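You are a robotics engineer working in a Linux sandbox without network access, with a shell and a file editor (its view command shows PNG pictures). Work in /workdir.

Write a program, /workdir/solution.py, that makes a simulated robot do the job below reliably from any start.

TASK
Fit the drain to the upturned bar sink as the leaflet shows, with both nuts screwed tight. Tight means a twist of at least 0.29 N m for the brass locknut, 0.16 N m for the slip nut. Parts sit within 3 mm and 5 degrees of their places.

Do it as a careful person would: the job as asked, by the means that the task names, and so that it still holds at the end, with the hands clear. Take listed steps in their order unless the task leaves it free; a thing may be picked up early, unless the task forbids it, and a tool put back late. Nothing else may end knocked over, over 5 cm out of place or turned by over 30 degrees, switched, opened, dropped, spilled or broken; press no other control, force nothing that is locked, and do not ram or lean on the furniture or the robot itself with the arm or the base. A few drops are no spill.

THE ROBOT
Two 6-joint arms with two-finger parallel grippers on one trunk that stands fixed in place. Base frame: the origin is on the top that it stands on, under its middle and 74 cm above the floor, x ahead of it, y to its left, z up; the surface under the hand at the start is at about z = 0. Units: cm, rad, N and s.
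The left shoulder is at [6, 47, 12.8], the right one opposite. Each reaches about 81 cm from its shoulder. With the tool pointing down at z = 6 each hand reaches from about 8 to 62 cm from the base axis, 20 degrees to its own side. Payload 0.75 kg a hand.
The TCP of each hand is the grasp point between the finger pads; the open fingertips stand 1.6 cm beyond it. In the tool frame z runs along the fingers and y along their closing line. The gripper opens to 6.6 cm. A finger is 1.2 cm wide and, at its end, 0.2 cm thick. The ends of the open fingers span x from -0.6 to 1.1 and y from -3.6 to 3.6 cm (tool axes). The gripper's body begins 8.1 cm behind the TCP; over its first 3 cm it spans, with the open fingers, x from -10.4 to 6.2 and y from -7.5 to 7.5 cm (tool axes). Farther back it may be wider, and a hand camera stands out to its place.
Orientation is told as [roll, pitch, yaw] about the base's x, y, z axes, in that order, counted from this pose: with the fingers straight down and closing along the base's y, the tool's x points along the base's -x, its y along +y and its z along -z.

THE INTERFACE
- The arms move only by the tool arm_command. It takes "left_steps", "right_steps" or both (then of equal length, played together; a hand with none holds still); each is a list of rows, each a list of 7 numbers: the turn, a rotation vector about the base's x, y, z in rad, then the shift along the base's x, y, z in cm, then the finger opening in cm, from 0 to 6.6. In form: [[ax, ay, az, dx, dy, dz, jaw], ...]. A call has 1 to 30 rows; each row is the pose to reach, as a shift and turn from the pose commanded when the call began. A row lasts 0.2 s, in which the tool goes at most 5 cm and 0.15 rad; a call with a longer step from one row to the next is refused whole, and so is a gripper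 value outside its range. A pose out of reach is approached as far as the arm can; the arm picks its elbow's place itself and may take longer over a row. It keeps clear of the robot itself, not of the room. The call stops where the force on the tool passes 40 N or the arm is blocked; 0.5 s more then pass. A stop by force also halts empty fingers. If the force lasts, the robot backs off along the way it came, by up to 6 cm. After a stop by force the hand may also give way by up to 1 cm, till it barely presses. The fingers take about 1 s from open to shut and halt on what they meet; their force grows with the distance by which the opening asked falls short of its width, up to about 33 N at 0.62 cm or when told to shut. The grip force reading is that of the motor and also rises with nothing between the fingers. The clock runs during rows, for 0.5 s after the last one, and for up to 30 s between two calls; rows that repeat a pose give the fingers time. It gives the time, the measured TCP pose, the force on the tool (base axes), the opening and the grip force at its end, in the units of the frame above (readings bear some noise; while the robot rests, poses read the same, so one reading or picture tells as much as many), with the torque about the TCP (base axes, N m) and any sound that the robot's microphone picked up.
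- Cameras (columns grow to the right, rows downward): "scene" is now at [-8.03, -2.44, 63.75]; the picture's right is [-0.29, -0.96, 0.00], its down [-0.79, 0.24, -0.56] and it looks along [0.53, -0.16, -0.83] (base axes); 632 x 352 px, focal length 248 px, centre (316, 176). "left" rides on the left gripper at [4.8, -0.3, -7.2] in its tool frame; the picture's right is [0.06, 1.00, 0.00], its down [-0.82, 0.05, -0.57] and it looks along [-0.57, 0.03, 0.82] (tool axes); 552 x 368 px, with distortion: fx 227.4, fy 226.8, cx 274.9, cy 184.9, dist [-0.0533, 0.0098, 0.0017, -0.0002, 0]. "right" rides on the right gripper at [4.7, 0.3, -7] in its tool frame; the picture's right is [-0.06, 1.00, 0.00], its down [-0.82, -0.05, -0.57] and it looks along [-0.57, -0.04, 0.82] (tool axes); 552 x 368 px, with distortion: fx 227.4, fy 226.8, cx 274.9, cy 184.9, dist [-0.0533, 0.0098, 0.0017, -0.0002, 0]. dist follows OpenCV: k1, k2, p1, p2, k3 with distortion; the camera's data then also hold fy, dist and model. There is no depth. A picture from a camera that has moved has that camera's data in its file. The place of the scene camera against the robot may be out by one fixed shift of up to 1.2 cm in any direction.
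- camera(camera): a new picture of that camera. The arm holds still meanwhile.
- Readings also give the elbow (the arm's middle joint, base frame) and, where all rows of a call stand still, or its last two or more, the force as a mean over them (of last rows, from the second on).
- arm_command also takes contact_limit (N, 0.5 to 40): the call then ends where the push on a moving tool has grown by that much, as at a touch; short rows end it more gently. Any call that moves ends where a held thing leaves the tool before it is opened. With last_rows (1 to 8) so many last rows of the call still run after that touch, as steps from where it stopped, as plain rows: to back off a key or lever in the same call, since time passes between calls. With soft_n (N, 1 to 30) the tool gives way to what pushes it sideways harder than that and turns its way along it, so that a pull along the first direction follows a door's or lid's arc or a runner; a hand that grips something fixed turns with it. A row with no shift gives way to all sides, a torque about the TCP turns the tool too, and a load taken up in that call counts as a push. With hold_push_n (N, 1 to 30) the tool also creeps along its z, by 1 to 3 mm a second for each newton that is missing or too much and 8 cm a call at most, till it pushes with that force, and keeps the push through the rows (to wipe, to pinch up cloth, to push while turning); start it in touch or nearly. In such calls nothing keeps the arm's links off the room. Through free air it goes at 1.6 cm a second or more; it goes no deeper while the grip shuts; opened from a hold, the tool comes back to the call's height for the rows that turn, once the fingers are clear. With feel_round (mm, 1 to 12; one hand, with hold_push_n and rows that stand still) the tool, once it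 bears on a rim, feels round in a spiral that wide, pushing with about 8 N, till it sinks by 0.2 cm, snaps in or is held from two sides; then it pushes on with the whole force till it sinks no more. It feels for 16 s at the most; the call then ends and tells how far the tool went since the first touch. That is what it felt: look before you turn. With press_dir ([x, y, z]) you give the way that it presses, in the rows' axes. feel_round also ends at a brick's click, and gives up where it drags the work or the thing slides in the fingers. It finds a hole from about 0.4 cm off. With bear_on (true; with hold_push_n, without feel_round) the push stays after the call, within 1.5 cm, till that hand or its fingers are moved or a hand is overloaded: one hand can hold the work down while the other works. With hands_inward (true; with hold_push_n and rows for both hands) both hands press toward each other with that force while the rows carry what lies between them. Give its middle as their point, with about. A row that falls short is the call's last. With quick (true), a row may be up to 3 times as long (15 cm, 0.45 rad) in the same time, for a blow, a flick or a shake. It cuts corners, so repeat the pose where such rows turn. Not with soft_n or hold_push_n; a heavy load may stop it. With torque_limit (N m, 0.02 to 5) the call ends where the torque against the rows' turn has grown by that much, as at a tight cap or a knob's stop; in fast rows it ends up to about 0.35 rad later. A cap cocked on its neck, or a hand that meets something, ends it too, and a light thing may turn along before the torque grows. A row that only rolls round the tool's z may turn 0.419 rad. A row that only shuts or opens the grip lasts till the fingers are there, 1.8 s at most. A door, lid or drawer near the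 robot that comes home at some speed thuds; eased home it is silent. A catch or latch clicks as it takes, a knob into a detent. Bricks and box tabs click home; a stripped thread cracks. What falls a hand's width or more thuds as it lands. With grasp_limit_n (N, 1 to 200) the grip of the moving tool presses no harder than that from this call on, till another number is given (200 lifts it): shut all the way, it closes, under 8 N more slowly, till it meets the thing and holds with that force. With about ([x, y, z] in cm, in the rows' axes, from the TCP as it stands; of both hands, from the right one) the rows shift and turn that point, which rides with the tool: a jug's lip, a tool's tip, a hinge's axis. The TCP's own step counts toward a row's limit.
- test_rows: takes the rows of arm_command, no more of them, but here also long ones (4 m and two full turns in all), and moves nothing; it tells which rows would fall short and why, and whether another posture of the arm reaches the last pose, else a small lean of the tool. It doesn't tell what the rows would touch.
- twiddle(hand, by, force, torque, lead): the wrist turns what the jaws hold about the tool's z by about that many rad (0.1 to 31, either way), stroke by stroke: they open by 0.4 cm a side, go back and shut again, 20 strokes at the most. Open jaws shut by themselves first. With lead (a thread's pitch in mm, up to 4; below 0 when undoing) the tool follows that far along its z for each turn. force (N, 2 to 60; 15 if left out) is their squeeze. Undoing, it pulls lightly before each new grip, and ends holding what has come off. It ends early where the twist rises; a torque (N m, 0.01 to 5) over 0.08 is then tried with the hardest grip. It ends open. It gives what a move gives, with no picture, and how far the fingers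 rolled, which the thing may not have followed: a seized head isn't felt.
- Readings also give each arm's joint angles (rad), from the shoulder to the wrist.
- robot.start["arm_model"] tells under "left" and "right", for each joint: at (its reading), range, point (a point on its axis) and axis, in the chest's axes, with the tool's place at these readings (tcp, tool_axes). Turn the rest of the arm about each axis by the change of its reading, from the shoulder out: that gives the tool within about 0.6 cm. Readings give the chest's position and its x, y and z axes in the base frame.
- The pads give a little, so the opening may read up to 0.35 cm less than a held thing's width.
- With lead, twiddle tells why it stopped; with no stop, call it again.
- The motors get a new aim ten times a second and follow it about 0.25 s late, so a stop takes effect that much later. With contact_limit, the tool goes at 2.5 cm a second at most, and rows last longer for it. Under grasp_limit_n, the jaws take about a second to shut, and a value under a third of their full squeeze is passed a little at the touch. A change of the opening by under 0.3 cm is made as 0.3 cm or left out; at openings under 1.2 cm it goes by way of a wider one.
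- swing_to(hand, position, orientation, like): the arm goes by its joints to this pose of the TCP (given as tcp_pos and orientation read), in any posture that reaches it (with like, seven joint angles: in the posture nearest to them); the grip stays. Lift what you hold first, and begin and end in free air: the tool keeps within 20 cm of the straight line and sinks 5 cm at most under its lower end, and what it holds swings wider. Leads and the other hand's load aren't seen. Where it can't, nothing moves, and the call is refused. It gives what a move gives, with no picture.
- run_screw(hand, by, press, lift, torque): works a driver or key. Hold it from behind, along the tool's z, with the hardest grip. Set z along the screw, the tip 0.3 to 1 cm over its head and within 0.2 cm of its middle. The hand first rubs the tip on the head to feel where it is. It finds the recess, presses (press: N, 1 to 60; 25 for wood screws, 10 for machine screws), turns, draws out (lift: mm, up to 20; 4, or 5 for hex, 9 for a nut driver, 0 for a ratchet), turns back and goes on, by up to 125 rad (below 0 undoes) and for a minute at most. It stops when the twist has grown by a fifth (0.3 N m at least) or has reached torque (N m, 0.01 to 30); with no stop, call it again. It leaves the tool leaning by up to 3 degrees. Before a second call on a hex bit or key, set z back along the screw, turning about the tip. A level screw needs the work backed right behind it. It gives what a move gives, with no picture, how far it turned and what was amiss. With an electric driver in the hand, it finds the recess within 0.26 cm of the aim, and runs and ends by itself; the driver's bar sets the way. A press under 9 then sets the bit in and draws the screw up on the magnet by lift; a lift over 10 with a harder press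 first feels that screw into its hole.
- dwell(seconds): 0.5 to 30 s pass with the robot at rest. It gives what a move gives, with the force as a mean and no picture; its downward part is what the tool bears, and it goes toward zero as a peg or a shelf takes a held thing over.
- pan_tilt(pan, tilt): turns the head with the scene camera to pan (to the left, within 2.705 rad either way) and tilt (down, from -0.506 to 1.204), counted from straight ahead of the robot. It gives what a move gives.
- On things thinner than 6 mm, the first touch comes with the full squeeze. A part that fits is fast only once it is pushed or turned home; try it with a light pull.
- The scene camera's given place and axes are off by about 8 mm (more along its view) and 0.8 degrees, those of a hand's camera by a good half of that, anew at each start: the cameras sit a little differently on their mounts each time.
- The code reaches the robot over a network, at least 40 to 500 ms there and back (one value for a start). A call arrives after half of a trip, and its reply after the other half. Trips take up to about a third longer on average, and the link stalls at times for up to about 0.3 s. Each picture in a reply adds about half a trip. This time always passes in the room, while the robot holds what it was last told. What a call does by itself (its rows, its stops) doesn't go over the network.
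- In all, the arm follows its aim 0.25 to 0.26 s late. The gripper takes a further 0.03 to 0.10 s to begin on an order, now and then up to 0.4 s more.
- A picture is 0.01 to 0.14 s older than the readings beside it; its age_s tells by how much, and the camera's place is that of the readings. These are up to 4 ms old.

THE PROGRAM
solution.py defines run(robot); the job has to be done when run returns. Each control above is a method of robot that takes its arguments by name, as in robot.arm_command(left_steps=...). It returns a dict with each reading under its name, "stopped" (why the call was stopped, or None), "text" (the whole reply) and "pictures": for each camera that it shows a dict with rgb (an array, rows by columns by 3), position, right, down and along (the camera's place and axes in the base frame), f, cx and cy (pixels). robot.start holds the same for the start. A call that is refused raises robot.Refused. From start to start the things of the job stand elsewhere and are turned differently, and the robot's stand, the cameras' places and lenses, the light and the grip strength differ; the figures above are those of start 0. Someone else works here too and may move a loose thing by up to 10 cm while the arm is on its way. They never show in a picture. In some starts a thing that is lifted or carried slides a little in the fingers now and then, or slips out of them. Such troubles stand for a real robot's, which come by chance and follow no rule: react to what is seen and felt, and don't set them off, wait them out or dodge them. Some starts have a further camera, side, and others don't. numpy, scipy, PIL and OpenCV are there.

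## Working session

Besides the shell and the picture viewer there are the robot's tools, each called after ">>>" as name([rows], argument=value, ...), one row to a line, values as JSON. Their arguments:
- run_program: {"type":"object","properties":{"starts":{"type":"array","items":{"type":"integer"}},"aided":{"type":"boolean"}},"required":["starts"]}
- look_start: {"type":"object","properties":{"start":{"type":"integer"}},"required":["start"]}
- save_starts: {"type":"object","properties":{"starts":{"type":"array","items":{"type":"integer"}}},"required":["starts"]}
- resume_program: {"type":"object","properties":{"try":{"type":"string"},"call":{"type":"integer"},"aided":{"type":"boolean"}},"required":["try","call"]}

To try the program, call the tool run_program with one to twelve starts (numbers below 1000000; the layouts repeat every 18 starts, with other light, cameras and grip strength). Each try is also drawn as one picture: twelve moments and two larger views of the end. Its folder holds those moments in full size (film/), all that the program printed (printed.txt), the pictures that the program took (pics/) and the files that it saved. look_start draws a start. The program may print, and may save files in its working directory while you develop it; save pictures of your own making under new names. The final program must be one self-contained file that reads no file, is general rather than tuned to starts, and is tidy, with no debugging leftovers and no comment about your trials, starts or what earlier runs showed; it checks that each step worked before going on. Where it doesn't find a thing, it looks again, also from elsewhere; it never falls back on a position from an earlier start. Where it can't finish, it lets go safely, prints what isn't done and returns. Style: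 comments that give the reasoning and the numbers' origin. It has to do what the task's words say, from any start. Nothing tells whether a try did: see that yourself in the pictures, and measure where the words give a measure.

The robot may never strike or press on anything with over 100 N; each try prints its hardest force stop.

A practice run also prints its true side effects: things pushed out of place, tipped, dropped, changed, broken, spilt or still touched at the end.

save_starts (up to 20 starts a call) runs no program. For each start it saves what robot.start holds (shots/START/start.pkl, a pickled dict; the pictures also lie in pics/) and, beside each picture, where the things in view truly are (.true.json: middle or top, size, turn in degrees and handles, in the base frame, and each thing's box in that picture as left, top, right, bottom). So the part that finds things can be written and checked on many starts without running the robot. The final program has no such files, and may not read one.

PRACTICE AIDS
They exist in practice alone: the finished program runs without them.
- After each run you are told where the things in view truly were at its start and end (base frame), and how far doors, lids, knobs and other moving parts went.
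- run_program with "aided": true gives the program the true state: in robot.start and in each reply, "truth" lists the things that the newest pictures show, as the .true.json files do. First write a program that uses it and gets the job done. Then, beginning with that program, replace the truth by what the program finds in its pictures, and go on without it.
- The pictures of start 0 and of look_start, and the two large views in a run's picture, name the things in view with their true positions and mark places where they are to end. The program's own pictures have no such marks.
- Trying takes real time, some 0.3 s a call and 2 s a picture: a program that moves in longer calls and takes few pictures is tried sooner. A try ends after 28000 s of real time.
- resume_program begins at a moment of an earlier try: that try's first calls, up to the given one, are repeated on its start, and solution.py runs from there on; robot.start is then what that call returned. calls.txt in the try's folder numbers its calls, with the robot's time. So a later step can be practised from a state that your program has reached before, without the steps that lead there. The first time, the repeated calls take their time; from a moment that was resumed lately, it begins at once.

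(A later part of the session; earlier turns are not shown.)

```bash
cd /workdir; cat src/a_arm.py
```

```text
"""Fit the drain to the upturned bar sink, in the order that the leaflet shows.

The arms' readings are degrees and centimetres off, and the fits leave about a
millimetre.  So every picture of the hand cameras serves two ends: it finds the
parts, which are all bodies of revolution of known outline, and it calibrates
the arm that took it.  Units: cm, rad, N.  Poses are 4 x 4 matrices.
"""
from collections import Counter
from functools import partial

import cv2
import numpy as np
from scipy.linalg import block_diag
from scipy.spatial.transform import Rotation

X, Y, Z = np.eye(3)


class Trouble(Exception):
    """A step that cannot be finished; the text says why."""


class Mishap(Trouble):
    """A step that went wrong in a way that another go may put right."""


# --------------------------------------------------------------------- poses

def spin(vector):
    return cv2.Rodrigues(np.asarray(vector, float))[0]


def spin_of(matrix):
    return Rotation.from_matrix(matrix).as_rotvec()


def pose(turn=np.eye(3), place=(0, 0, 0)):
    result = np.eye(4)
    result[:3, :3], result[:3, 3] = turn, place
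    return result


def moved(start, shift):
    return pose(start[:3, :3], start[:3, 3] + shift)


def inverse(frame):
    return pose(frame[:3, :3].T, -frame[:3, :3].T @ frame[:3, 3])


def carry(frame, points):
    return np.asarray(points) @ frame[:3, :3].T + frame[:3, 3]


def between(first, last, share):
    turn = spin(share * spin_of(last[:3, :3] @ first[:3, :3].T))
    return pose(turn @ first[:3, :3], first[:3, 3] + share * (last[:3, 3] - first[:3, 3]))


def length(vector):
    return np.linalg.norm(vector, axis=-1)


def tilt(frame):
    return np.arccos(np.clip(frame[2, 2], -1, 1))


def tipped(azimuth, angle):
    return spin(Z * azimuth) @ spin(Y * angle)


def heading(azimuth, lean=0.0):
    """Tool axes with the fingers down, leaning towards the azimuth about their closing line."""
    return tipped(azimuth, np.pi - lean)


# ----------------------------------------------------------------------- arm

OPEN = 6.6
# Links and joint ranges as robot.start["arm_model"] has them, with the arm straight up.
LINKS = np.array([[0, 0, 0], [5.95, 0, 30], [0, 0, 30], [0, 0, 0], [0, 0, 0], [0, 0, 19.98]])
JOINT_AXES = np.array([Z, Y, Y, Z, Y, Z])
LOWEST = np.array([-3.05, -1.81, 0.22, -3.05, -1.83, -3.05])
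HIGHEST = np.array([3.05, 1.22, 3.10, 3.05, 2.19, 3.05])
# A joint comes to rest anywhere within this band of its aim (dry friction, rad) ...
FRICTION = np.array([7, 14, 13, 3, 6, 7]) * 1e-3
# ... and the band's middle hangs below the aim by this much per cm of the weight's lever.
SAG = np.array([0, 0.33, 0.33, 0.5, 0.5, 0]) * 1e-3
# A joint's miss below this shifts the tool by about half a millimetre, and is let be.
NEAR_ENOUGH = np.array([1, 1.5, 2, 3, 3, 3]) * 1e-3
# What is unknown about an arm, with its likely size.
OFFSET, FLEX, STAND, TIP, CAM_TURN, CAM_SHIFT = (
    slice(0, 6), slice(6, 12), slice(12, 15), slice(15, 18), slice(18, 21), slice(21, 24))
DOUBT = np.r_[0.02, 0.03, 0.03, 0.05, 0.05, 0.05,  1e-7, 1e-4, 1e-4, 3e-4, 3e-4, 1e-7,
              [0.7] * 3, 0.005, 0.005, 1e-6, [0.007] * 3, [0.45] * 3]


class Arm:
    """One arm: its calibration, and moves that are given as true poses of the TCP."""

    def __init__(self, robot, side):
        self.robot, self.side = robot, side
        self.shoulder = np.array([6, 47 if side == "left" else -47, 12.8])
        self.error = np.zeros(len(DOUBT))
        self.jaw = OPEN
        self.drag = np.array([-FRICTION, FRICTION])
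        self.table_tone = (0.25, 0.25, 4.6)
        self.reply = robot.start
        self.told_mounts = [inverse(self.read_pose()) @ told_pose(robot.start["pictures"][side])]
        self.aim, self.sure = self.aim_for(self.angles), False

    def chain(self, angles):
        """The tool's pose at these angles, and each joint's place and axis."""
        turn, place, places, axes = np.eye(3), self.shoulder, [], []
        for angle, axis, link in zip(angles, JOINT_AXES, LINKS):
            places.append(place)
            axes.append(turn @ axis)
            turn = turn @ spin(axis * angle)
            place = place + turn @ link
        return pose(turn, place), np.array(places), np.array(axes)

    def unchain(self, tool):
        """The angles for a pose, elbow up; beyond reach the arm comes out straight."""
        wrist = carry(tool, -LINKS[5]) - self.shoulder
        upper, fore = length(LINKS[1]), length(LINKS[2])
        crank = np.arctan2(LINKS[1, 0], LINKS[1, 2])
        bend = np.arccos(np.clip((wrist @ wrist - upper**2 - fore**2) / (2 * upper * fore), -1, 1))
        swing = np.arctan2(wrist[1], wrist[0])
        lift = np.arctan2(length(wrist[:2]), wrist[2]) - crank - np.arctan2(
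            fore * np.sin(bend), upper + fore * np.cos(bend))
        rest = (spin(Z * swing) @ spin(Y * (lift + bend + crank))).T @ tool[:3, :3]
        return np.array([swing, lift, bend + crank, np.arctan2(rest[1, 2], rest[0, 2]),
                         np.arccos(np.clip(rest[2, 2], -1, 1)), np.arctan2(rest[2, 1], -rest[2, 0])])

    def levers(self, angles):
        """The weight's lever about each joint: the hand, and half as much at the elbow."""
        tool, places, axes = self.chain(angles)
        result = (np.cross(Z, carry(tool, -14 * Z) - places) * axes).sum(1)
        result[1] += 0.5 * np.cross(Z, places[2] - places[1]) @ axes[1]
        return result

    def stand(self):
        return pose(spin(self.error[TIP]), self.shoulder + self.error[STAND]) @ pose(place=-self.shoulder)

    def true_angles(self, angles):
        return angles + self.error[OFFSET] + self.error[FLEX] * self.levers(angles)

    def tool_at(self, angles):
        return self.stand() @ self.chain(self.true_angles(angles))[0]

    def angles_for(self, tool):
        """What the joints read when the tool truly has this pose."""
        angles = self.unchain(inverse(self.stand()) @ tool) - self.error[OFFSET]
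        return angles - self.error[FLEX] * self.levers(angles)

    def ease(self, tool):
        """How freely the arm moves at a pose: the elbow's bend (rad), or less near a joint's end.

        A straight wrist, or one over the shoulder, counts as an end too: joints whirl there.
        So does an upper arm that leans out sideways past the arm's own foot: a wall may be there.
        """
        true = self.unchain(inverse(self.stand()) @ tool)
        angles = true - self.error[OFFSET]
        wrist = length((carry(tool, -LINKS[5]) - self.shoulder)[:2])
        outward = LINKS[1, 2] * np.sin(true[1]) * np.sin(true[0]) * np.sign(self.shoulder[1])
        return min(min(true[2], angles[2]) - LOWEST[2], 2.5 * (HIGHEST - angles).min(), 1.5 * (angles[4] - 0.1),
                   2.5 * np.delete(angles - LOWEST, 2).min(), wrist / 10 - 0.7, 1 - outward / 10)

    @property
    def mount(self):
        return remount(self.told_mounts[0], np.r_[self.error[CAM_TURN], self.error[CAM_SHIFT]])

    def reading(self, name):
        return np.array(self.reply[f"{self.side}_{name}"], float)

    def read_pose(self):
        turn = Rotation.from_euler("xyz", self.reading("orientation")).as_matrix()
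        return pose(turn @ heading(0), self.reading("tcp_pos"))

    @property
    def angles(self):
        return self.unchain(self.read_pose())

    @property
    def tool(self):
        return self.tool_at(self.angles)

    def aim_for(self, angles):
        return self.chain(angles - SAG * self.levers(angles))[0]

    def find_aim(self):
        """Rows count from the commanded pose, which no reading gives, and which a stop shifts.

        In free air, come to it from both sides: friction's misses cancel in the mean.
        """
        middle, swing, rests = self.aimed, 3 * FRICTION * [1, 1, -1, 1, 1, 1], []
        for sense in (1, -1):
            if not self.play([middle + sense * share * swing for share in (0.5, 1, 1, 0.6, 0.25, 0)]):
                return
            rests.append(self.angles)
        note("aim", self.side, (np.mean(rests, 0) - middle) * 1e3, (rests[0] - rests[1]) * 500, self.drag.mean(0) * 1e3)
        self.aim, self.sure = self.aim_for(np.mean(rests, 0)), True
        self.drag -= self.drag.mean(0)

    def rows(self, path):
        return [[*map(float, spin_of(aim[:3, :3] @ self.aim[:3, :3].T)),
                 *map(float, aim[:3, 3] - self.aim[:3, 3]), float(self.jaw)]
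                for aim in map(self.aim_for, path)]

    def command(self, rows, **options):
        self.reply = self.robot.arm_command(**{self.side + "_steps": rows}, **options)
        if self.reply["stopped"] or "out of reach" in self.reply["text"]:
            # The robot then takes the pose that it has reached for its command.
            self.aim, self.sure = self.read_pose(), False
            return False
        return True

    def play(self, path, finer=True):
        """Run through joint angles, one set a row.  Tells whether the arm got through."""
        for first in range(0, len(path), 30):
            part = path[first:first + 30]
            try:
                if not self.command(self.rows(part)):
                    return False
            except self.robot.Refused:
                if not finer:
                    raise
                rest = [self.aimed, *path[first:]]
                return self.play([a + (b - a) * k / 3 for a, b in zip(rest, rest[1:]) for k in (1, 2, 3)], False)
            self.aim = self.aim_for(part[-1])
        return True

    @property
    def aimed(self):
        """The angles round which the arm rests under its present aim."""
        angles = self.unchain(self.aim)
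        return angles + SAG * self.levers(angles + SAG * self.levers(angles))

    def line(self, first, last):
        """Joint angles on the way from pose to pose, finely spaced.

        Where the arm swings, the wrist goes in an arc round the shoulder, since a straight line
        past it would throw the elbow out; it rolls the way round that its range allows.
        """
        change = self.angles_for(last) - self.angles_for(first)
        yaw, shares = change[0] - change[5], np.linspace(0, 1, 25)
        unrolled = pose(spin(-Z * yaw) @ last[:3, :3], last[:3, 3])
        tools = [between(first, unrolled, share) for share in shares]
        tools = [pose(spin(Z * yaw * share) @ tool[:3, :3], tool[:3, 3]) for tool, share in zip(tools, shares)]
        if abs(yaw) + abs(change[0]) > 0.3:
            wrists = [(carry(tool, -LINKS[5]) - self.shoulder) * [1, 1, 0] for tool in tools]
            growth = length(wrists[-1]) / length(wrists[0]) - 1
            swing = np.arctan2(*wrists[-1][1::-1]) - np.arctan2(*wrists[0][1::-1])
            tools = [moved(tool, spin(Z * swing * share) @ wrists[0] * (1 + growth * share) - wrist)
                     for tool, wrist, share in zip(tools, wrists, shares)]
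        return [self.angles_for(tool) for tool in tools]

    def go(self, *stops, stride=3.5):
        """Go through poses in free air, in rows that start and end gently and keep a row's limits."""
        stops = (self.tool_at(self.aimed),) + stops
        path = []
        for first, last in zip(stops, stops[1:]):
            fine = np.array(self.line(first, last))
            tools = [self.chain(angles)[0] for angles in fine]
            rows = np.cumsum([0] + [max(length(b[:3, 3] - a[:3, 3]) / stride, 1e-4,
                                        length(spin_of(b[:3, :3] @ a[:3, :3].T)) / 0.125)
                                    for a, b in zip(tools, tools[1:])])
            speed = np.r_[0.35, 0.7, np.ones(max(int(rows[-1]) - 1, 0)), 0.7, 0.35] if rows[-1] > 0.5 else [1]
            if rows[-1] > 0.01:
                marks = rows[-1] * np.cumsum(speed) / np.sum(speed)
                path += list(np.transpose([np.interp(marks, rows, joint) for joint in fine.T]))
        return self.play(path)

    def nudge(self, tool, stride=0.6):
        """Go straight to a pose close by, with each joint's aim ahead by what its friction swallows."""
        now, first = self.angles, self.tool
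        way = self.angles_for(tool) - now
        lag, sense, forward = self.aimed - now, np.sign(way), (way > 0).astype(int)
        drag = sense * self.drag[forward, range(6)]
        # A joint that is still behind keeps its lead, so it is pushed harder with each go, within a bound.
        lead = sense * np.clip(sense * lag, drag - 0.15 * FRICTION, drag + 1.5 * FRICTION)
        count = 1 + int(np.ceil(max(length(tool[:3, 3] - first[:3, 3]) / stride, np.abs(way).max() / 0.1)))
        moving = np.abs(way) > NEAR_ENOUGH
        through = self.play([np.where(moving, self.angles_for(between(first, tool, share)) + lead, now + lag)
                             for share in np.arange(1, count + 1) / count])
        slid = moving & (sense * (self.angles - now) > np.maximum(3e-3, 0.6 * np.abs(way)))
        if through:
            met = sense * np.clip(sense * (self.aimed - self.angles), -0.5 * FRICTION, 2.5 * FRICTION)
            self.drag[forward, range(6)] += 0.5 * slid * (met - sense * drag)
        return through

    def settle(self, tool, sideways=0.07, upward=0.15, goes=6):
        """Nudge until the TCP is at a pose within these cm.  Gives what it still misses by."""
        for _ in range(goes):
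            miss = self.tool[:3, 3] - tool[:3, 3]
            turn = length(spin_of(self.tool[:3, :3] @ tool[:3, :3].T))
            if length(miss[:2]) < sideways and abs(miss[2]) < upward and turn < 0.015 or not self.nudge(tool):
                break
        return self.tool[:3, 3] - tool[:3, 3]

    def centred(self, tool):
        """The angles to aim at so that friction leaves the arm nearest to a pose, whichever way it comes."""
        return self.angles_for(tool) + self.drag.mean(0)

    def set_jaw(self, opening, force=200):
        """Open or shut the fingers where the hand stands."""
        self.jaw = opening
        self.command([[0] * 6 + [float(opening)]] * 2, grasp_limit_n=force)


def squared_up(frame):
    left, _, right = np.linalg.svd(frame[:3, :3])
    return pose(left @ right, frame[:3, 3])


def told_pose(picture):
    """Where the robot believes the camera of a picture to be."""
    return squared_up(pose(np.c_[picture["right"], picture["down"], picture["along"]], picture["position"]))


def remount(mount, change):
    return pose(spin(change[:3]) @ mount[:3, :3], mount[:3, 3] + change[3:])
```

```bash
cd /workdir; cat src/b_see.py
```

```text
# -------------------------------------------------------------------- shapes

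class Shape:
    """A body of revolution: its outline as (radius, height), counter-clockwise.

    rims and walls name the corners and the sides (by their first corner) that
    show as edges; rest is the height of what it lies on when laid out; stands are
    the tilts at which it can lie on the bare table, as far as they look different.
    """
    CELL = 0.02

    def __init__(self, name, outline, rims, walls=(), colour=None, rest=0.0, stands=(0,)):
        self.name, self.rims, self.walls, self.colour = name, rims, walls, colour
        self.rest, self.stands, self.outline = rest, stands, np.array(outline, float)
        self.hull = np.vstack([revolve(corner, np.arange(16) * np.pi / 8) for corner in self.outline])
        self.radius, self.top = self.outline.max(0)
        self.floor = self.outline[:, 1].min() - 0.1
        self.middle = Z * np.mean(self.outline[list(rims), 1])
        cells = np.round((self.outline - [0, self.floor]) / self.CELL).astype(np.int32)
        section = np.zeros(cells.max(0)[::-1] + 6, np.uint8)
        cv2.fillPoly(section, [cells], 1)
        self.section = cv2.erode(section, np.ones((3, 3), np.uint8)) > 0
        self.sides = np.roll(self.outline, -1, 0) - self.outline
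        self.least_quality = 0.62 if colour else 0.45
        self.two_ended = np.pi in stands
        # From this far the camera has all of it between the fingers.
        self.close_up = 22 if self.radius > 5 else 15

    def stances(self, azimuths, propped=False):
        """The poses in which the shape can lie on the table, or lean on something, with its middle over the origin."""
        turns = [tipped(azimuth, angle) for angle in self.stands + (0.5,) * propped
                 for azimuth in (azimuths if angle % np.pi else [0])]
        return [pose(turn, -turn @ self.middle * [1, 1, 0] - Z * (self.hull @ turn[2]).min()) for turn in turns]

    def reverse(self, frame):
        """The pose that fills the same room, end for end."""
        return frame @ pose(spin(Y * np.pi), Z * self.top)

    def shows(self, points, eye):
        """Which points (in the shape's own axes) the body leaves open to the eye."""
        ways = (eye - points) / length(eye - points)[:, None]
        # Only rays through the ball round the body are followed, from where they may enter it.
        centre, ball = Z * (self.top + self.floor) / 2, np.hypot(self.radius, (self.top - self.floor) / 2)
        nearest = ((centre - points) * ways).sum(1)
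        near = (length(points + nearest[:, None] * ways - centre) < ball) & (nearest > -ball)
        steps = np.r_[np.arange(0.05, 1, 0.05), np.arange(1, 2 * ball, max(0.12, ball / 50))]
        steps = np.minimum(np.maximum(nearest - ball, 0)[near, None] + steps, length(eye - points)[near, None])
        probes = points[near, None] + steps[..., None] * ways[near, None]
        rows = np.clip((probes[..., 2] - self.floor) / self.CELL + 0.5, 0, self.section.shape[0] - 1)
        columns = np.minimum(length(probes[..., :2]) / self.CELL + 0.5, self.section.shape[1] - 1)
        shown = np.ones(len(points), bool)
        shown[near] = ~self.section[rows.astype(int), columns.astype(int)].any(1)
        return shown

    def edges(self, eye, focal, spacing=3.0):
        """Points on the edges that the eye sees, about spacing pixels apart, and their tangents."""
        pixel = length(eye - self.middle) / focal
        points, tangents = [], []
        for k in self.rims:
            count = int(np.clip(2 * np.pi * self.outline[k, 0] / (spacing * pixel), 14, 110))
            around = np.arange(count) * 2 * np.pi / count
            rim, tangent = revolve(self.outline[k], around), revolve((1, 0), around + np.pi / 2)
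            across = np.cross(eye - rim, tangent)
            faces = [revolve(self.sides[j], around) for j in (k - 1, k)]
            widths = np.array([(face * across).sum(1) / length(across) for face in faces])
            # A crease next to a face under 3 pixels wide melts into the edge beyond that face.
            clear = (widths[0] * widths[1] < 0) | (np.abs(widths).min(0) > 3 * pixel)
            points.append(rim[clear])
            tangents.append(tangent[clear])
        for k in self.walls:
            corner, side = self.outline[k], self.sides[k]
            cosine = (corner[0] + side[0] * (eye[2] - corner[1]) / side[1]) / max(length(eye[:2]), 1e-6)
            if abs(cosine) < 1:
                count = int(np.clip(length(side) * length(eye[:2]) / length(eye) / (spacing * pixel), 1, 30))
                along = corner + side * ((np.arange(count) + 0.5) / count)[:, None]
                for sign in (-1, 1):
                    around = np.full(count, np.arctan2(eye[1], eye[0]) + sign * np.arccos(cosine))
                    points.append(revolve(along.T, around))
                    tangents.append(revolve(side / length(side), around))
        points, tangents = np.vstack(points), np.vstack(tangents)
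        shown = self.shows(points, eye)
        return points[shown], tangents[shown]

    def patches(self, eye):
        """Points on the faces that the eye sees, and just beside the body; not on inner walls, which lie in shade."""
        around = np.arange(12) * np.pi / 6
        faces = np.vstack([revolve(corner + side * share, around) for corner, side in zip(self.outline, self.sides)
                           if length(side) > 0.3 and side[1] > -0.3
                           for share in ((0.5,) if length(side) < 3 else (0.2, 0.5, 0.8))])
        beside = [revolve((radius, 0), around) for radius in (self.radius + 0.7, self.outline[:, 0].min() - 0.7)]
        if self.top > 2 * self.radius:
            flanks = np.arctan2(eye[1], eye[0]) + np.array([-1, 1]) * np.pi / 2
            beside += [revolve((self.radius + 0.7, height), flanks) for height in np.arange(1, self.top)]
        beside = np.vstack(beside)
        return faces[self.shows(faces, eye)], beside[self.shows(beside, eye)]


def revolve(point, around):
    radius, height = point
    return np.stack([radius * np.cos(around), radius * np.sin(around), height + 0 * around], 1)


# Outlines measured from close pictures.  The strainer's heights count from its top.
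GASKET = Shape("rubber gasket", [(4.4, 0), (5.6, 0), (5.6, 0.4), (4.4, 0.4)], range(4), colour="black", rest=1.6)
RING = Shape("friction ring", [(4.4, 0), (5.6, 0), (5.6, 0.2), (4.4, 0.2)], range(4), colour="red", rest=1.6)
CUP = Shape("pressure cup", [(4.5, 0), (5.5, 0), (5.5, 0.27), (4.75, 0.27), (4.75, 2.07), (2.85, 3.9), (2.85, 5.2),
                             (2.45, 5.2), (2.45, 3.87), (4.5, 1.8)], (1, 2, 4, 5, 6, 7, 8), (3, 4, 5), "steel",
            stands=(0, 2.13, np.pi))
LOCKNUT = Shape("locknut", [(2.5, 0), (2.95, 0), (2.95, 1.1), (2.5, 1.1)], range(4), (1,), "brass", stands=(0, 1.57))
WASHER = Shape("sealing washer", [(1.18, 0), (1.45, 0), (1.55, 0.7), (2.05, 0.7), (2.05, 0.95), (1.55, 0.95),
                                  (1.42, 1.65), (1.18, 1.65)], (0, 3, 4, 6, 7), colour="blue", stands=(0, 0.8))
TAILPIECE = Shape("tailpiece", [(1.6, 0), (2.05, 0), (2.05, 0.2), (1.9, 0.2), (1.89, 7.78), (1.75, 8), (1.58, 8)],
                  (0, 1, 4, 6), (3,), "white", stands=(0, 1.59, np.pi))
SLIP_NUT = Shape("slip nut", [(2.2, 0), (2.6, 0), (2.51, 1.6), (1.96, 1.6), (1.96, 1.3), (2.2, 1.3)], range(4),
                 colour="white", stands=(0, 1.57, np.pi))
STRAINER = Shape("strainer", [(0, -8.8), (4.25, -8.8), (4.23, -6.94), (4.16, -6.55), (2.32, -4.88), (2.35, -1.87),
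                              (2.1, -1.57), (2.09, -0.17), (2.01, 0), (1.66, 0), (1.65, -1.77), (0, -1.77)],
                 (2, 3, 4, 8, 9), (1, 4, 6), rest=19.96)
# The bowl is square; as something that hides other things, a drum of its mean width will do.
BOWL = Shape("sink", [(0, -20), (12, -20), (11, -8.9), (0, -8.9)], (2,))
PARTS = (GASKET, RING, CUP, LOCKNUT, WASHER, TAILPIECE, SLIP_NUT)


# ------------------------------------------------------------------ pictures

# Straight edges of one finger's outline, in tool axes with y counted from the jaw's
# half opening; the side on which the finger lies; how many points to try on each.
FINGER_EDGES = (((0.872, 0.012, 1.616), (0.152, 0.004, 1.610), -1, 6),
                ((-0.048, -0.010, 1.767), (-2.230, 0.590, -4.307), -1, 30),
                ((0.924, 0.277, 1.422), (1.738, 2.011, -2.609), 1, 20),
                ((1.765, 0.797, -5.125), (0.695, 0.762, -5.129), 1, 12),
                ((1.068, 0.585, -4.323), (1.791, 0.618, -5.086), -1, 8))
FINGER_OUTLINE = np.array([(-2.6, 0.68, -5.3), (-1.3, 0.34, -1.8), (0, 0, 1.62), (0.95, 0, 1.62), (0.95, 0.22, 1.62),
                           (1.85, 2.1, -2.8)])


def sample(image, pixels, how=cv2.INTER_LINEAR):
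    flat = np.reshape(pixels, (-1, 2)).astype(np.float32)
    values = [cv2.remap(image, flat[None, k:k + 30000], None, how, borderMode=cv2.BORDER_CONSTANT)[0]
              for k in range(0, len(flat), 30000)]
    return np.concatenate(values or [[]]).reshape(pixels.shape[:-1] + image.shape[2:])


def peak(values, index):
    """How far a parabola through a sampled peak puts it beside its sample."""
    rows = np.arange(len(index))
    before, at, after = values[rows, index - 1], values[rows, index], values[rows, index + 1]
    return np.clip(0.5 * (before - after) / np.minimum(before - 2 * at + after, -1e-6), -0.5, 0.5)


def ramp(values, low, high):
    return np.clip((values - low) / (high - low), 0, 1)


class View:
    """One picture of a hand's camera."""

    def __init__(self, arm, picture):
        self.arm, self.sightings, self.blockers = arm, {}, []
        arm.told_mounts.append(inverse(arm.read_pose()) @ told_pose(picture))
        self.angles = arm.unchain(told_pose(picture) @ inverse(squared_up(np.mean(arm.told_mounts, 0))))
        self.opening = float(arm.reading("opening"))
        self.focal = np.array([picture["f"], picture.get("fy", picture["f"])], np.float32)
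        self.centre = np.array([picture["cx"], picture["cy"]], np.float32)
        self.dist = np.array(picture.get("dist", np.zeros(5)), np.float32)
        self.image = cv2.GaussianBlur(picture["rgb"].astype(np.float32), (0, 0), 0.6)

    @property
    def camera(self):
        return self.arm.tool_at(self.angles) @ self.arm.mount

    def project(self, points):
        """Pixels of points in camera axes; far beside the picture for what the lens cannot see."""
        depth = np.maximum(points[..., 2], 1e-3)
        x, y = points[..., 0] / depth, points[..., 1] / depth
        square = np.minimum(x * x + y * y, 4)
        k1, k2, p1, p2, k3 = self.dist
        bulge = 1 + square * (k1 + square * (k2 + square * k3))
        warp = np.stack([2 * p1 * x * y + p2 * (square + 2 * x * x), p1 * (square + 2 * y * y) + 2 * p2 * x * y], -1)
        flat = np.stack([x, y], -1) * bulge[..., None] + warp * (square < 4)[..., None]
        return np.clip(flat * self.focal + self.centre, -5000, 5000)

    def normals(self, points, tangents):
        along = self.project(points + 0.02 * tangents) - self.project(points)
        return along[..., ::-1] * [1, -1] / (length(along)[..., None] + 1e-9)

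    def prepare(self):
        """Blank out the fingers, and work out the edges' direction at every pixel."""
        height, width = self.image.shape[:2]
        free = np.ones((height, width), np.uint8)
        for sign in (-1, 1):
            outline = (FINGER_OUTLINE + Y * self.opening / 2) * [1, sign, 1]
            pixels = self.project(carry(inverse(self.arm.mount), outline))
            border = self.centre[0] + sign * 2 * width
            corners = [(border, pixels[-1, 1]), (border, 2 * height), (pixels[0, 0], 2 * height)]
            cv2.fillPoly(free, [np.round(np.vstack([pixels, corners])).astype(np.int32)], 0)
        self.free = cv2.erode(free, np.ones((9, 9), np.uint8), borderValue=0).astype(np.float32)
        across, down = (cv2.Sobel(self.image, cv2.CV_32F, *way) / 8 for way in ((1, 0), (0, 1)))
        xx, yy, xy = ((a * b).mean(2) for a, b in ((across, across), (down, down), (across, down)))
        # Twice the gradient's angle, so that dark on light and light on dark count alike;
        # its length fades under some 3 grey levels a pixel, which is the grain's size.
        self.grain = np.dstack([xx - yy, 2 * xy]) / (xx + yy + 9)[..., None] * self.free[..., None]
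        self.colours = self.judge_colours()

    def forget(self):
        """Keep the sightings, and free the memory of the picture."""
        self.image = self.free = self.grain = self.colours = None

    def edge_score(self, pixels, normals, grain=None):
        """For each row of pixels: how well edges with these normals run there, from 0 to about 1."""
        doubled = np.stack([normals[..., 0]**2 - normals[..., 1]**2, 2 * normals[..., 0] * normals[..., 1]], -1)
        seen = sample(self.free, pixels).sum(-1)
        agreement = (sample(self.grain if grain is None else grain, pixels) * doubled).sum((-1, -2))
        return agreement / np.maximum(seen, 0.55 * pixels.shape[-2])

    def in_sight(self, points, but=None):
        """Which points (camera axes) neither the fingers nor the known things hide."""
        shown = sample(self.free, self.project(points)) > 0.99
        for shape, frame in self.blockers:
            if shape is not but:
                own = inverse(frame)
                shown[shown] = shape.shows(carry(own, points[shown]), own[:3, 3])
        return shown

    def template(self, shape, guess, spacing=3.0):
        """The edge points and tangents of a shape that should show (camera axes), and their share of all."""
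        points, tangents = shape.edges(inverse(guess)[:3, 3], self.focal[0], spacing)
        shown = self.in_sight(carry(guess, points), shape)
        return carry(guess, points[shown]), tangents[shown] @ guess[:3, :3].T, shown.mean()

    def best_shift(self, shape, guess, shifts):
        """The shift (camera axes) that lays a shape's outline best on the edges.  Gives the pose and its score."""
        points, tangents, _ = self.template(shape, guess, 4.5)
        if len(points) < 8:
            return guess, 0.0
        normals = self.normals(points, tangents)
        scores = np.concatenate([self.edge_score(self.project((points + some[:, None]).astype(np.float32)), normals)
                                 for some in np.array_split(shifts, 1 + len(shifts) // 400)])
        return moved(guess, shifts[scores.argmax()]), scores.max()

    def slide(self, shape, guess, sideways, deep):
        """The best place for a shape within so many cm across and along the line of sight."""
        middle = carry(guess, shape.middle)
        sight = middle / length(middle)
        right = np.cross(Y, sight) / length(np.cross(Y, sight))
        # Steps that shift the outline by 1.5 pixels, sideways or by its change of size.
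        step = 1.5 * length(middle) / self.focal[0]
        across, along = steps_within(sideways, step), steps_within(deep, step * length(middle) / shape.radius)
< truncated lines 251-259 >
        slope = length(profile[:, 2:] - profile[:, :-2]) / np.sqrt(3)
        inner = slope[:, 1:-1]
        merit = ((inner >= slope[:, :-2]) & (inner > slope[:, 2:]) & (inner > 1.8)) * np.sqrt(inner) \
            * np.exp(-(steps[2:-2] / reach)**2)
        best = merit.argmax(1) + 1
        return steps[best + 1] + 0.5 * peak(slope, best), slope[np.arange(len(best)), best] * (merit.max(1) > 0)

    def fit(self, shape, guess, tilt_doubt=0.04, shift_doubt=2 * np.eye(3), least_share=0.15):
        """Draw a shape's outline onto the picture's edges.  Gives a Sighting, or None.

        The doubts tell how far the guess may be off: about the shape's x and y, and along three directions.
        """
        found = guess
        prior = np.linalg.inv(block_diag(shift_doubt @ shift_doubt.T, np.eye(2) * np.square(tilt_doubt)))
        for reach in (3.5, 2.5, 2, 1.5):
            points, tangents, share = self.template(shape, found)
            if len(points) < 16 or share < least_share:
                return None
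            own, pixels, normals = carry(inverse(found), points), self.project(points), self.normals(points, tangents)
            distance, strength = self.find_edges(pixels, normals, reach)
            aims = (pixels * normals).sum(1) + distance

            def misses(frame):
                return (self.project(carry(frame, own)) * normals).sum(1) - aims
            for _ in range(3):
                miss = misses(found)
                slopes = np.stack([misses(nudged(found, shape, step)) - miss for step in 1e-4 * np.eye(5)], 1) / 1e-4
                # Neighbouring points share their errors, so each counts as if 0.8 pixels off.
                weights = np.minimum(strength / 10, 1) / (1 + (3 * miss / reach)**2) / 0.8**2
                firmness = slopes.T @ (slopes * weights[:, None]) + prior
                pull = slopes.T @ (weights * miss) + prior @ difference(guess, found, shape)
                found = nudged(found, shape, -np.linalg.solve(firmness, pull))
        quality = np.mean((np.abs(miss) < 0.8) & (strength > 0))
        sighting = Sighting(shape, found, np.linalg.inv(firmness), quality, share, self.focal[0])
        # Over 0.5 for a part that is really there; edges that fit by chance seldom run the right way as well.
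        sighting.conviction = self.edge_score(self.project(carry(found, own)), normals) * quality * min(1, share / 0.7)
        if shape.top < shape.radius and -1.5 < inverse(found)[2, 3] < shape.top + 1.5:
            # Seen edge on, a nut is just two parallel lines, and the sink has plenty of those.
            sighting.conviction /= 2
        return sighting

    def find(self, shape, guess, reach, tilt_doubt=0.04):
        """A shape within so many cm of a guess, if its outline is there, and its colour too where that is faint."""
        if reach > length(carry(guess, shape.middle)) / self.focal[0]:
            guess = self.slide(shape, guess, reach, reach)[0]
        sighting = self.fit(shape, guess, tilt_doubt)
        if sighting is None or sighting.quality < shape.least_quality:
            return None
        if shape.colour:
            body = carry(sighting.frame, shape.patches(inverse(sighting.frame)[:3, 3])[0])
            body = body[self.in_sight(body, shape)]
            if len(body) and sample(self.colours[shape.colour], self.project(body)).mean() < 0.15:
                sighting.conviction /= 2
                return sighting if sighting.quality > 0.85 else None
        return sighting

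    def find_tipped(self, shape, guess, reach, most=0.3):
        """As find, for a shape that may also have tipped by up to so many rad."""
        found = [self.find(shape, guess, reach, 0.12)]
        if not found[0] or found[0].quality < 0.8:
            tips = np.vstack([revolve((size, 0), np.arange(count) * 2 * np.pi / count)
                              for size, count in ((0.13, 6), (0.3, 10), (0.5, 14), (0.7, 18)) if size <= most])
            slid = [self.slide(shape, nudged(guess, shape, np.r_[0, 0, 0, tip[:2]]), reach, reach) for tip in tips]
            found += [self.find(shape, each, 0, 0.12) for each, _ in sorted(slid, key=lambda each: -each[1])[:4]]
        return max(filter(None, found), key=lambda sighting: sighting.conviction, default=None)

    def find_held(self, shape, held, gripped_turn):
        """A part between the jaws, which mostly slides along the pads, and seldom swivels about their closing line."""
        to_camera = inverse(self.arm.mount)
        # Swivels count from the tilt with which it was gripped, so that the fits' errors cannot add up.
        guess = to_camera @ pose(gripped_turn, carry(held, shape.middle) - gripped_turn @ shape.middle)
        shifts = lattice(steps_within(1.2, 0.08), 0, steps_within(1.2, 0.08)) @ to_camera[:3, :3].T
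        # Of a ring, only a short arc is in the picture; a wrong outline must not win just by showing more.
        points, _, share = self.template(shape, to_camera @ held)
        if len(points) < 22:
            return None

        def fitted(start, tilt_doubt):
            return self.fit(shape, start, tilt_doubt, to_camera[:3, :3] * [0.5, 0.06, 0.5], min(0.15, 0.7 * share))

        def credit(sighting):
            # Of two outlines that fit about as well, the one that has moved less is the likelier.
            if sighting is None:
                return 0
            step = difference(guess, sighting.frame, shape)
            return sighting.quality - 0.07 * length(step[:3]) - min(length(step[3:]), 0.15)
        best = max(fitted(guess, 0.008), fitted(to_camera @ held, 0.015), key=credit)
        for swivel in (0, 0.12, -0.12, 0.25, -0.25):
            start = self.best_shift(shape, nudged(guess, shape, np.r_[0, 0, 0, 0, swivel]), shifts)[0]
            best = max(best, fitted(start, 0.025 if swivel else 0.008), key=credit)
            if credit(best) > 0.7:
                break
        if credit(best) < 0.45:
            best = max(best, self.find_tipped(shape, guess, 1.6), key=credit)
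        return best if best and best.quality > 0.45 else None

    def judge_colours(self):
        """How much each pixel is like each part's colour, judged against the table's own."""
        logs = np.log(cv2.GaussianBlur(self.image, (0, 0), 0.5) + 8)
        tones = np.dstack([logs[..., 0] - logs[..., 1], logs[..., 1] - logs[..., 2], logs[..., 1]])
        red, yellow, _ = tones.transpose(2, 0, 1)
        brown = (self.free > 0) & (np.abs(red - 0.3) < 0.16) & (np.abs(yellow - 0.25) < 0.2)
        if brown.mean() > 0.15:
            self.arm.table_tone = np.median(tones[brown], 0)
        red, yellow, light = (tones - np.float32(self.arm.table_tone)).transpose(2, 0, 1)
        plain = ramp(red, -0.1, -0.18) * ramp(red, -0.6, -0.45) * ramp(yellow, 0.15, 0.0)
        # Polished brass turns nearly white where it mirrors a lamp.
        glare = np.maximum(ramp(light, 0.3, 0.5) * ramp(yellow, -0.25, -0.15), ramp(self.image[..., 0], 200, 235))
        brass = np.maximum(ramp(yellow, 0.15, 0.4) * ramp(red, 0.35, 0.2), 0.7 * glare)
        return {"red": ramp(red, 0.12, 0.28), "blue": ramp(red + yellow, -0.75, -1.1), "brass": brass, "steel": plain,
                "white": plain * ramp(light, -0.45, -0.05), "black": ramp(light, -0.15, -0.35) * ramp(red, -0.03, -0.1),
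                "table": ramp(light, 0.35, 0.15) * ramp(np.hypot(red, yellow), 0.18, 0.1)}

    def search(self, shape, places, stance, blur=0):
        """Try a shape in one stance at all these places.  Gives the likeliest Sightings.

        It goes by colour; or by edges, for a shape without one, or where a blur (pixels) is given to widen them.
        """
        to_camera = inverse(self.camera)
        eye, middles = self.camera[:3, 3], places + carry(stance, shape.middle)
        places = places[(sample(self.free, self.project(carry(to_camera, middles))) > 0) & (length(middles - eye) < 70)]
        bands = 4 * np.round(np.c_[length((eye - places)[:, :2]), eye[2] - places[:, 2]] / 4)
        turns = Rotation.from_rotvec(np.arctan2(*(eye - places)[:, 1::-1].T)[:, None] * Z).as_matrix()
        scores, grain = np.zeros(len(places)), 0.6 * blur * cv2.GaussianBlur(self.grain, (0, 0), blur) if blur else None
        # Should the light falsify its colour, it still stands out from the table; that counts for less.
        masks = np.dstack([self.colours[shape.colour or "steel"], 0.55 * (1 - self.colours["table"])])
        masks *= self.free[..., None]
        # Turned to face the camera, the shape looks the same from all places that are equally far from under it.
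        for away, below in np.unique(bands, axis=0):
            chosen = np.flatnonzero((bands == (away, below)).all(1))
            own_eye = carry(inverse(stance), [away + 0.1, 0, below])
            axes = (to_camera[:3, :3] @ turns[chosen]).transpose(0, 2, 1)

            def placed(points):
                return carry(stance, points) @ axes + carry(to_camera, places[chosen])[:, None]
            if shape.colour and not blur:
                body, beside = (sample(masks, self.project(placed(points))).sum(1) / max(len(points), 1)
                                for points in shape.patches(own_eye))
                scores[chosen] = (body - beside).max(1)
            else:
                points, tangents = shape.edges(own_eye, self.focal[0], 7)
                normals = self.normals(placed(points), tangents @ stance[:3, :3].T @ axes)
                scores[chosen] = self.edge_score(self.project(placed(points)), normals, grain)
        results = []
        while len(places) and scores.max() > 0.25 and len(results) < (3 if tilt(stance) else 7):
            best = scores.argmax()
            guess = to_camera @ pose(turns[best], places[best]) @ stance
            guess, score = self.slide(shape, guess, 0.7, 0.06 * length(guess[:3, 3]))
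            sighting = self.fit(shape, guess, 0.15 if tilt(stance) else 0.04)
            if sighting:
                sighting.merit = score * sighting.quality * scores[best] * min(1, sighting.share / 0.55)
            results.append(sighting)
            scores[length(places - places[best]) < shape.radius] = 0
        return list(filter(None, results))


def steps_within(reach, step):
    count = min(int(np.ceil(reach / step)), 14)
    return np.linspace(-reach, reach, 2 * count + 1)


def lattice(*axes):
    return np.reshape(np.meshgrid(*axes), (len(axes), -1)).T


def nudged(frame, shape, step):
    """A shape's pose, shifted in the outer axes and tilted about its own middle."""
    turn = frame[:3, :3] @ spin([step[3], step[4], 0])
    return pose(turn, carry(frame, shape.middle) + step[:3] - turn @ shape.middle)


def difference(first, second, shape):
    """The step of nudged() that leads from one pose to another; a turn about the axis is no step."""
    axis = first[:3, :3].T @ second[:3, 2]
    return np.r_[carry(second, shape.middle) - carry(first, shape.middle), -axis[1], axis[0]]


def stray(first, second, shape):
    """How far a shape's points move from one pose to another, at the most."""
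    step = difference(first, second, shape)
    return length(step[:3]) + length(step[3:]) * max(shape.radius, shape.top / 2)


class Sighting:
    """A shape's pose in a camera's axes, and the covariance of the steps of nudged()."""

    def __init__(self, shape, frame, spread, quality, share, focal):
        self.shape, self.frame, self.quality, self.share = shape, frame, quality, share
        middle = carry(frame, shape.middle)
        pixel = length(middle) / focal
        # Blur and shine shift a whole outline by some 0.2 pixels, however many points it has.
        bias = 0.2 * pixel / shape.radius
        self.spread = spread + np.diag([(0.2 * pixel)**2] * 3 + [(2 * bias)**2] * 2)
        self.spread[:3, :3] += np.outer(middle, middle) * bias**2
        # Where glare wipes out much of an outline, the rest may have caught on the wrong edges.
        self.spread *= 1 + (max(0.85 - quality, 0) / 0.12)**2


def measure_mount(views):
    """The camera's true seat on the hand, from where the open fingers show.

    Gives the change from the told mount, and its covariance.
    """
    view = views[0]
    # The fingers are dark and stay put while all else changes, so the mean shows them alone.
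    image = np.mean([each.image.max(2) for each in views], 0)
    points, tangents, signs = [], [], []
    for first, last, side, count in FINGER_EDGES:
        for sign in (-1, 1):
            points.append((np.linspace(first, last, count) + Y * OPEN / 2) * [1, sign, 1])
            tangents += [np.subtract(last, first) * [1, sign, 1] / length(np.subtract(last, first))] * count
            signs += [side * sign] * count
    points, tangents, signs = np.vstack(points), np.array(tangents), np.array(signs)
    told = view.arm.told_mounts[0]

    def pixels_at(change):
        return view.project(carry(inverse(remount(told, change)), points))

    def normals_at(change):
        mount = remount(told, change)
        return signs[:, None] * view.normals(carry(inverse(mount), points), tangents @ mount[:3, :3])
    logs = np.log(image + 20)
    change = np.zeros(6)
    for reach, blur in ((1.4, 4.0), (0.25, 1.5)):
        soft = cv2.GaussianBlur(logs, (0, 0), blur)
        slope = np.dstack([cv2.Sobel(soft, cv2.CV_32F, 1, 0), cv2.Sobel(soft, cv2.CV_32F, 0, 1)]) * blur
        axis = np.linspace(-reach, reach, 21)
        shifts = change[3:] + lattice(axis, axis, axis)
        pixels = view.project((points - told[:3, 3] - shifts[:, None]) @ told[:3, :3])
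        change[3:] = shifts[np.tanh((sample(slope, pixels) * normals_at(change)).sum(2)).sum(1).argmax()]
    prior = np.diag(np.r_[DOUBT[CAM_TURN], DOUBT[CAM_SHIFT]]**-2)
    for reach in (6, 5, 4, 3, 2, 2):
        pixels, normals = pixels_at(change), normals_at(change)
        steps = np.arange(-reach - 1.5, reach + 1.6, 0.5)
        profile = sample(image, pixels[:, None] + steps[:, None] * normals[:, None], cv2.INTER_CUBIC)
        slope = profile[:, 2:] - profile[:, :-2]
        best = slope[:, 1:-1].argmax(1) + 1
        aims = (pixels * normals).sum(1) + steps[best + 1] + 0.5 * peak(slope, best)
        usable = (slope.max(1) > 3) & (np.abs(pixels - view.centre) < view.centre - 12).all(1)
        for _ in range(3):
            miss = (pixels_at(change) * normals).sum(1) - aims
            slopes = np.stack([(pixels_at(change + step) * normals).sum(1) - aims - miss
                               for step in 1e-5 * np.eye(6)], 1) / 1e-5
            weights = usable / (1 + (4 * miss / reach)**2)
            firmness = slopes.T @ (slopes * weights[:, None]) + prior
            change -= np.linalg.solve(firmness, slopes.T @ (weights * miss) + prior @ change)
    if np.sum(usable & (np.abs(miss) < 1)) < 50:
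        raise Trouble(f"the {view.arm.side} camera does not show the fingers")
    return change, np.linalg.inv(firmness) + np.diag([0.001] * 3 + [0.04, 0.02, 0.03])**2
```

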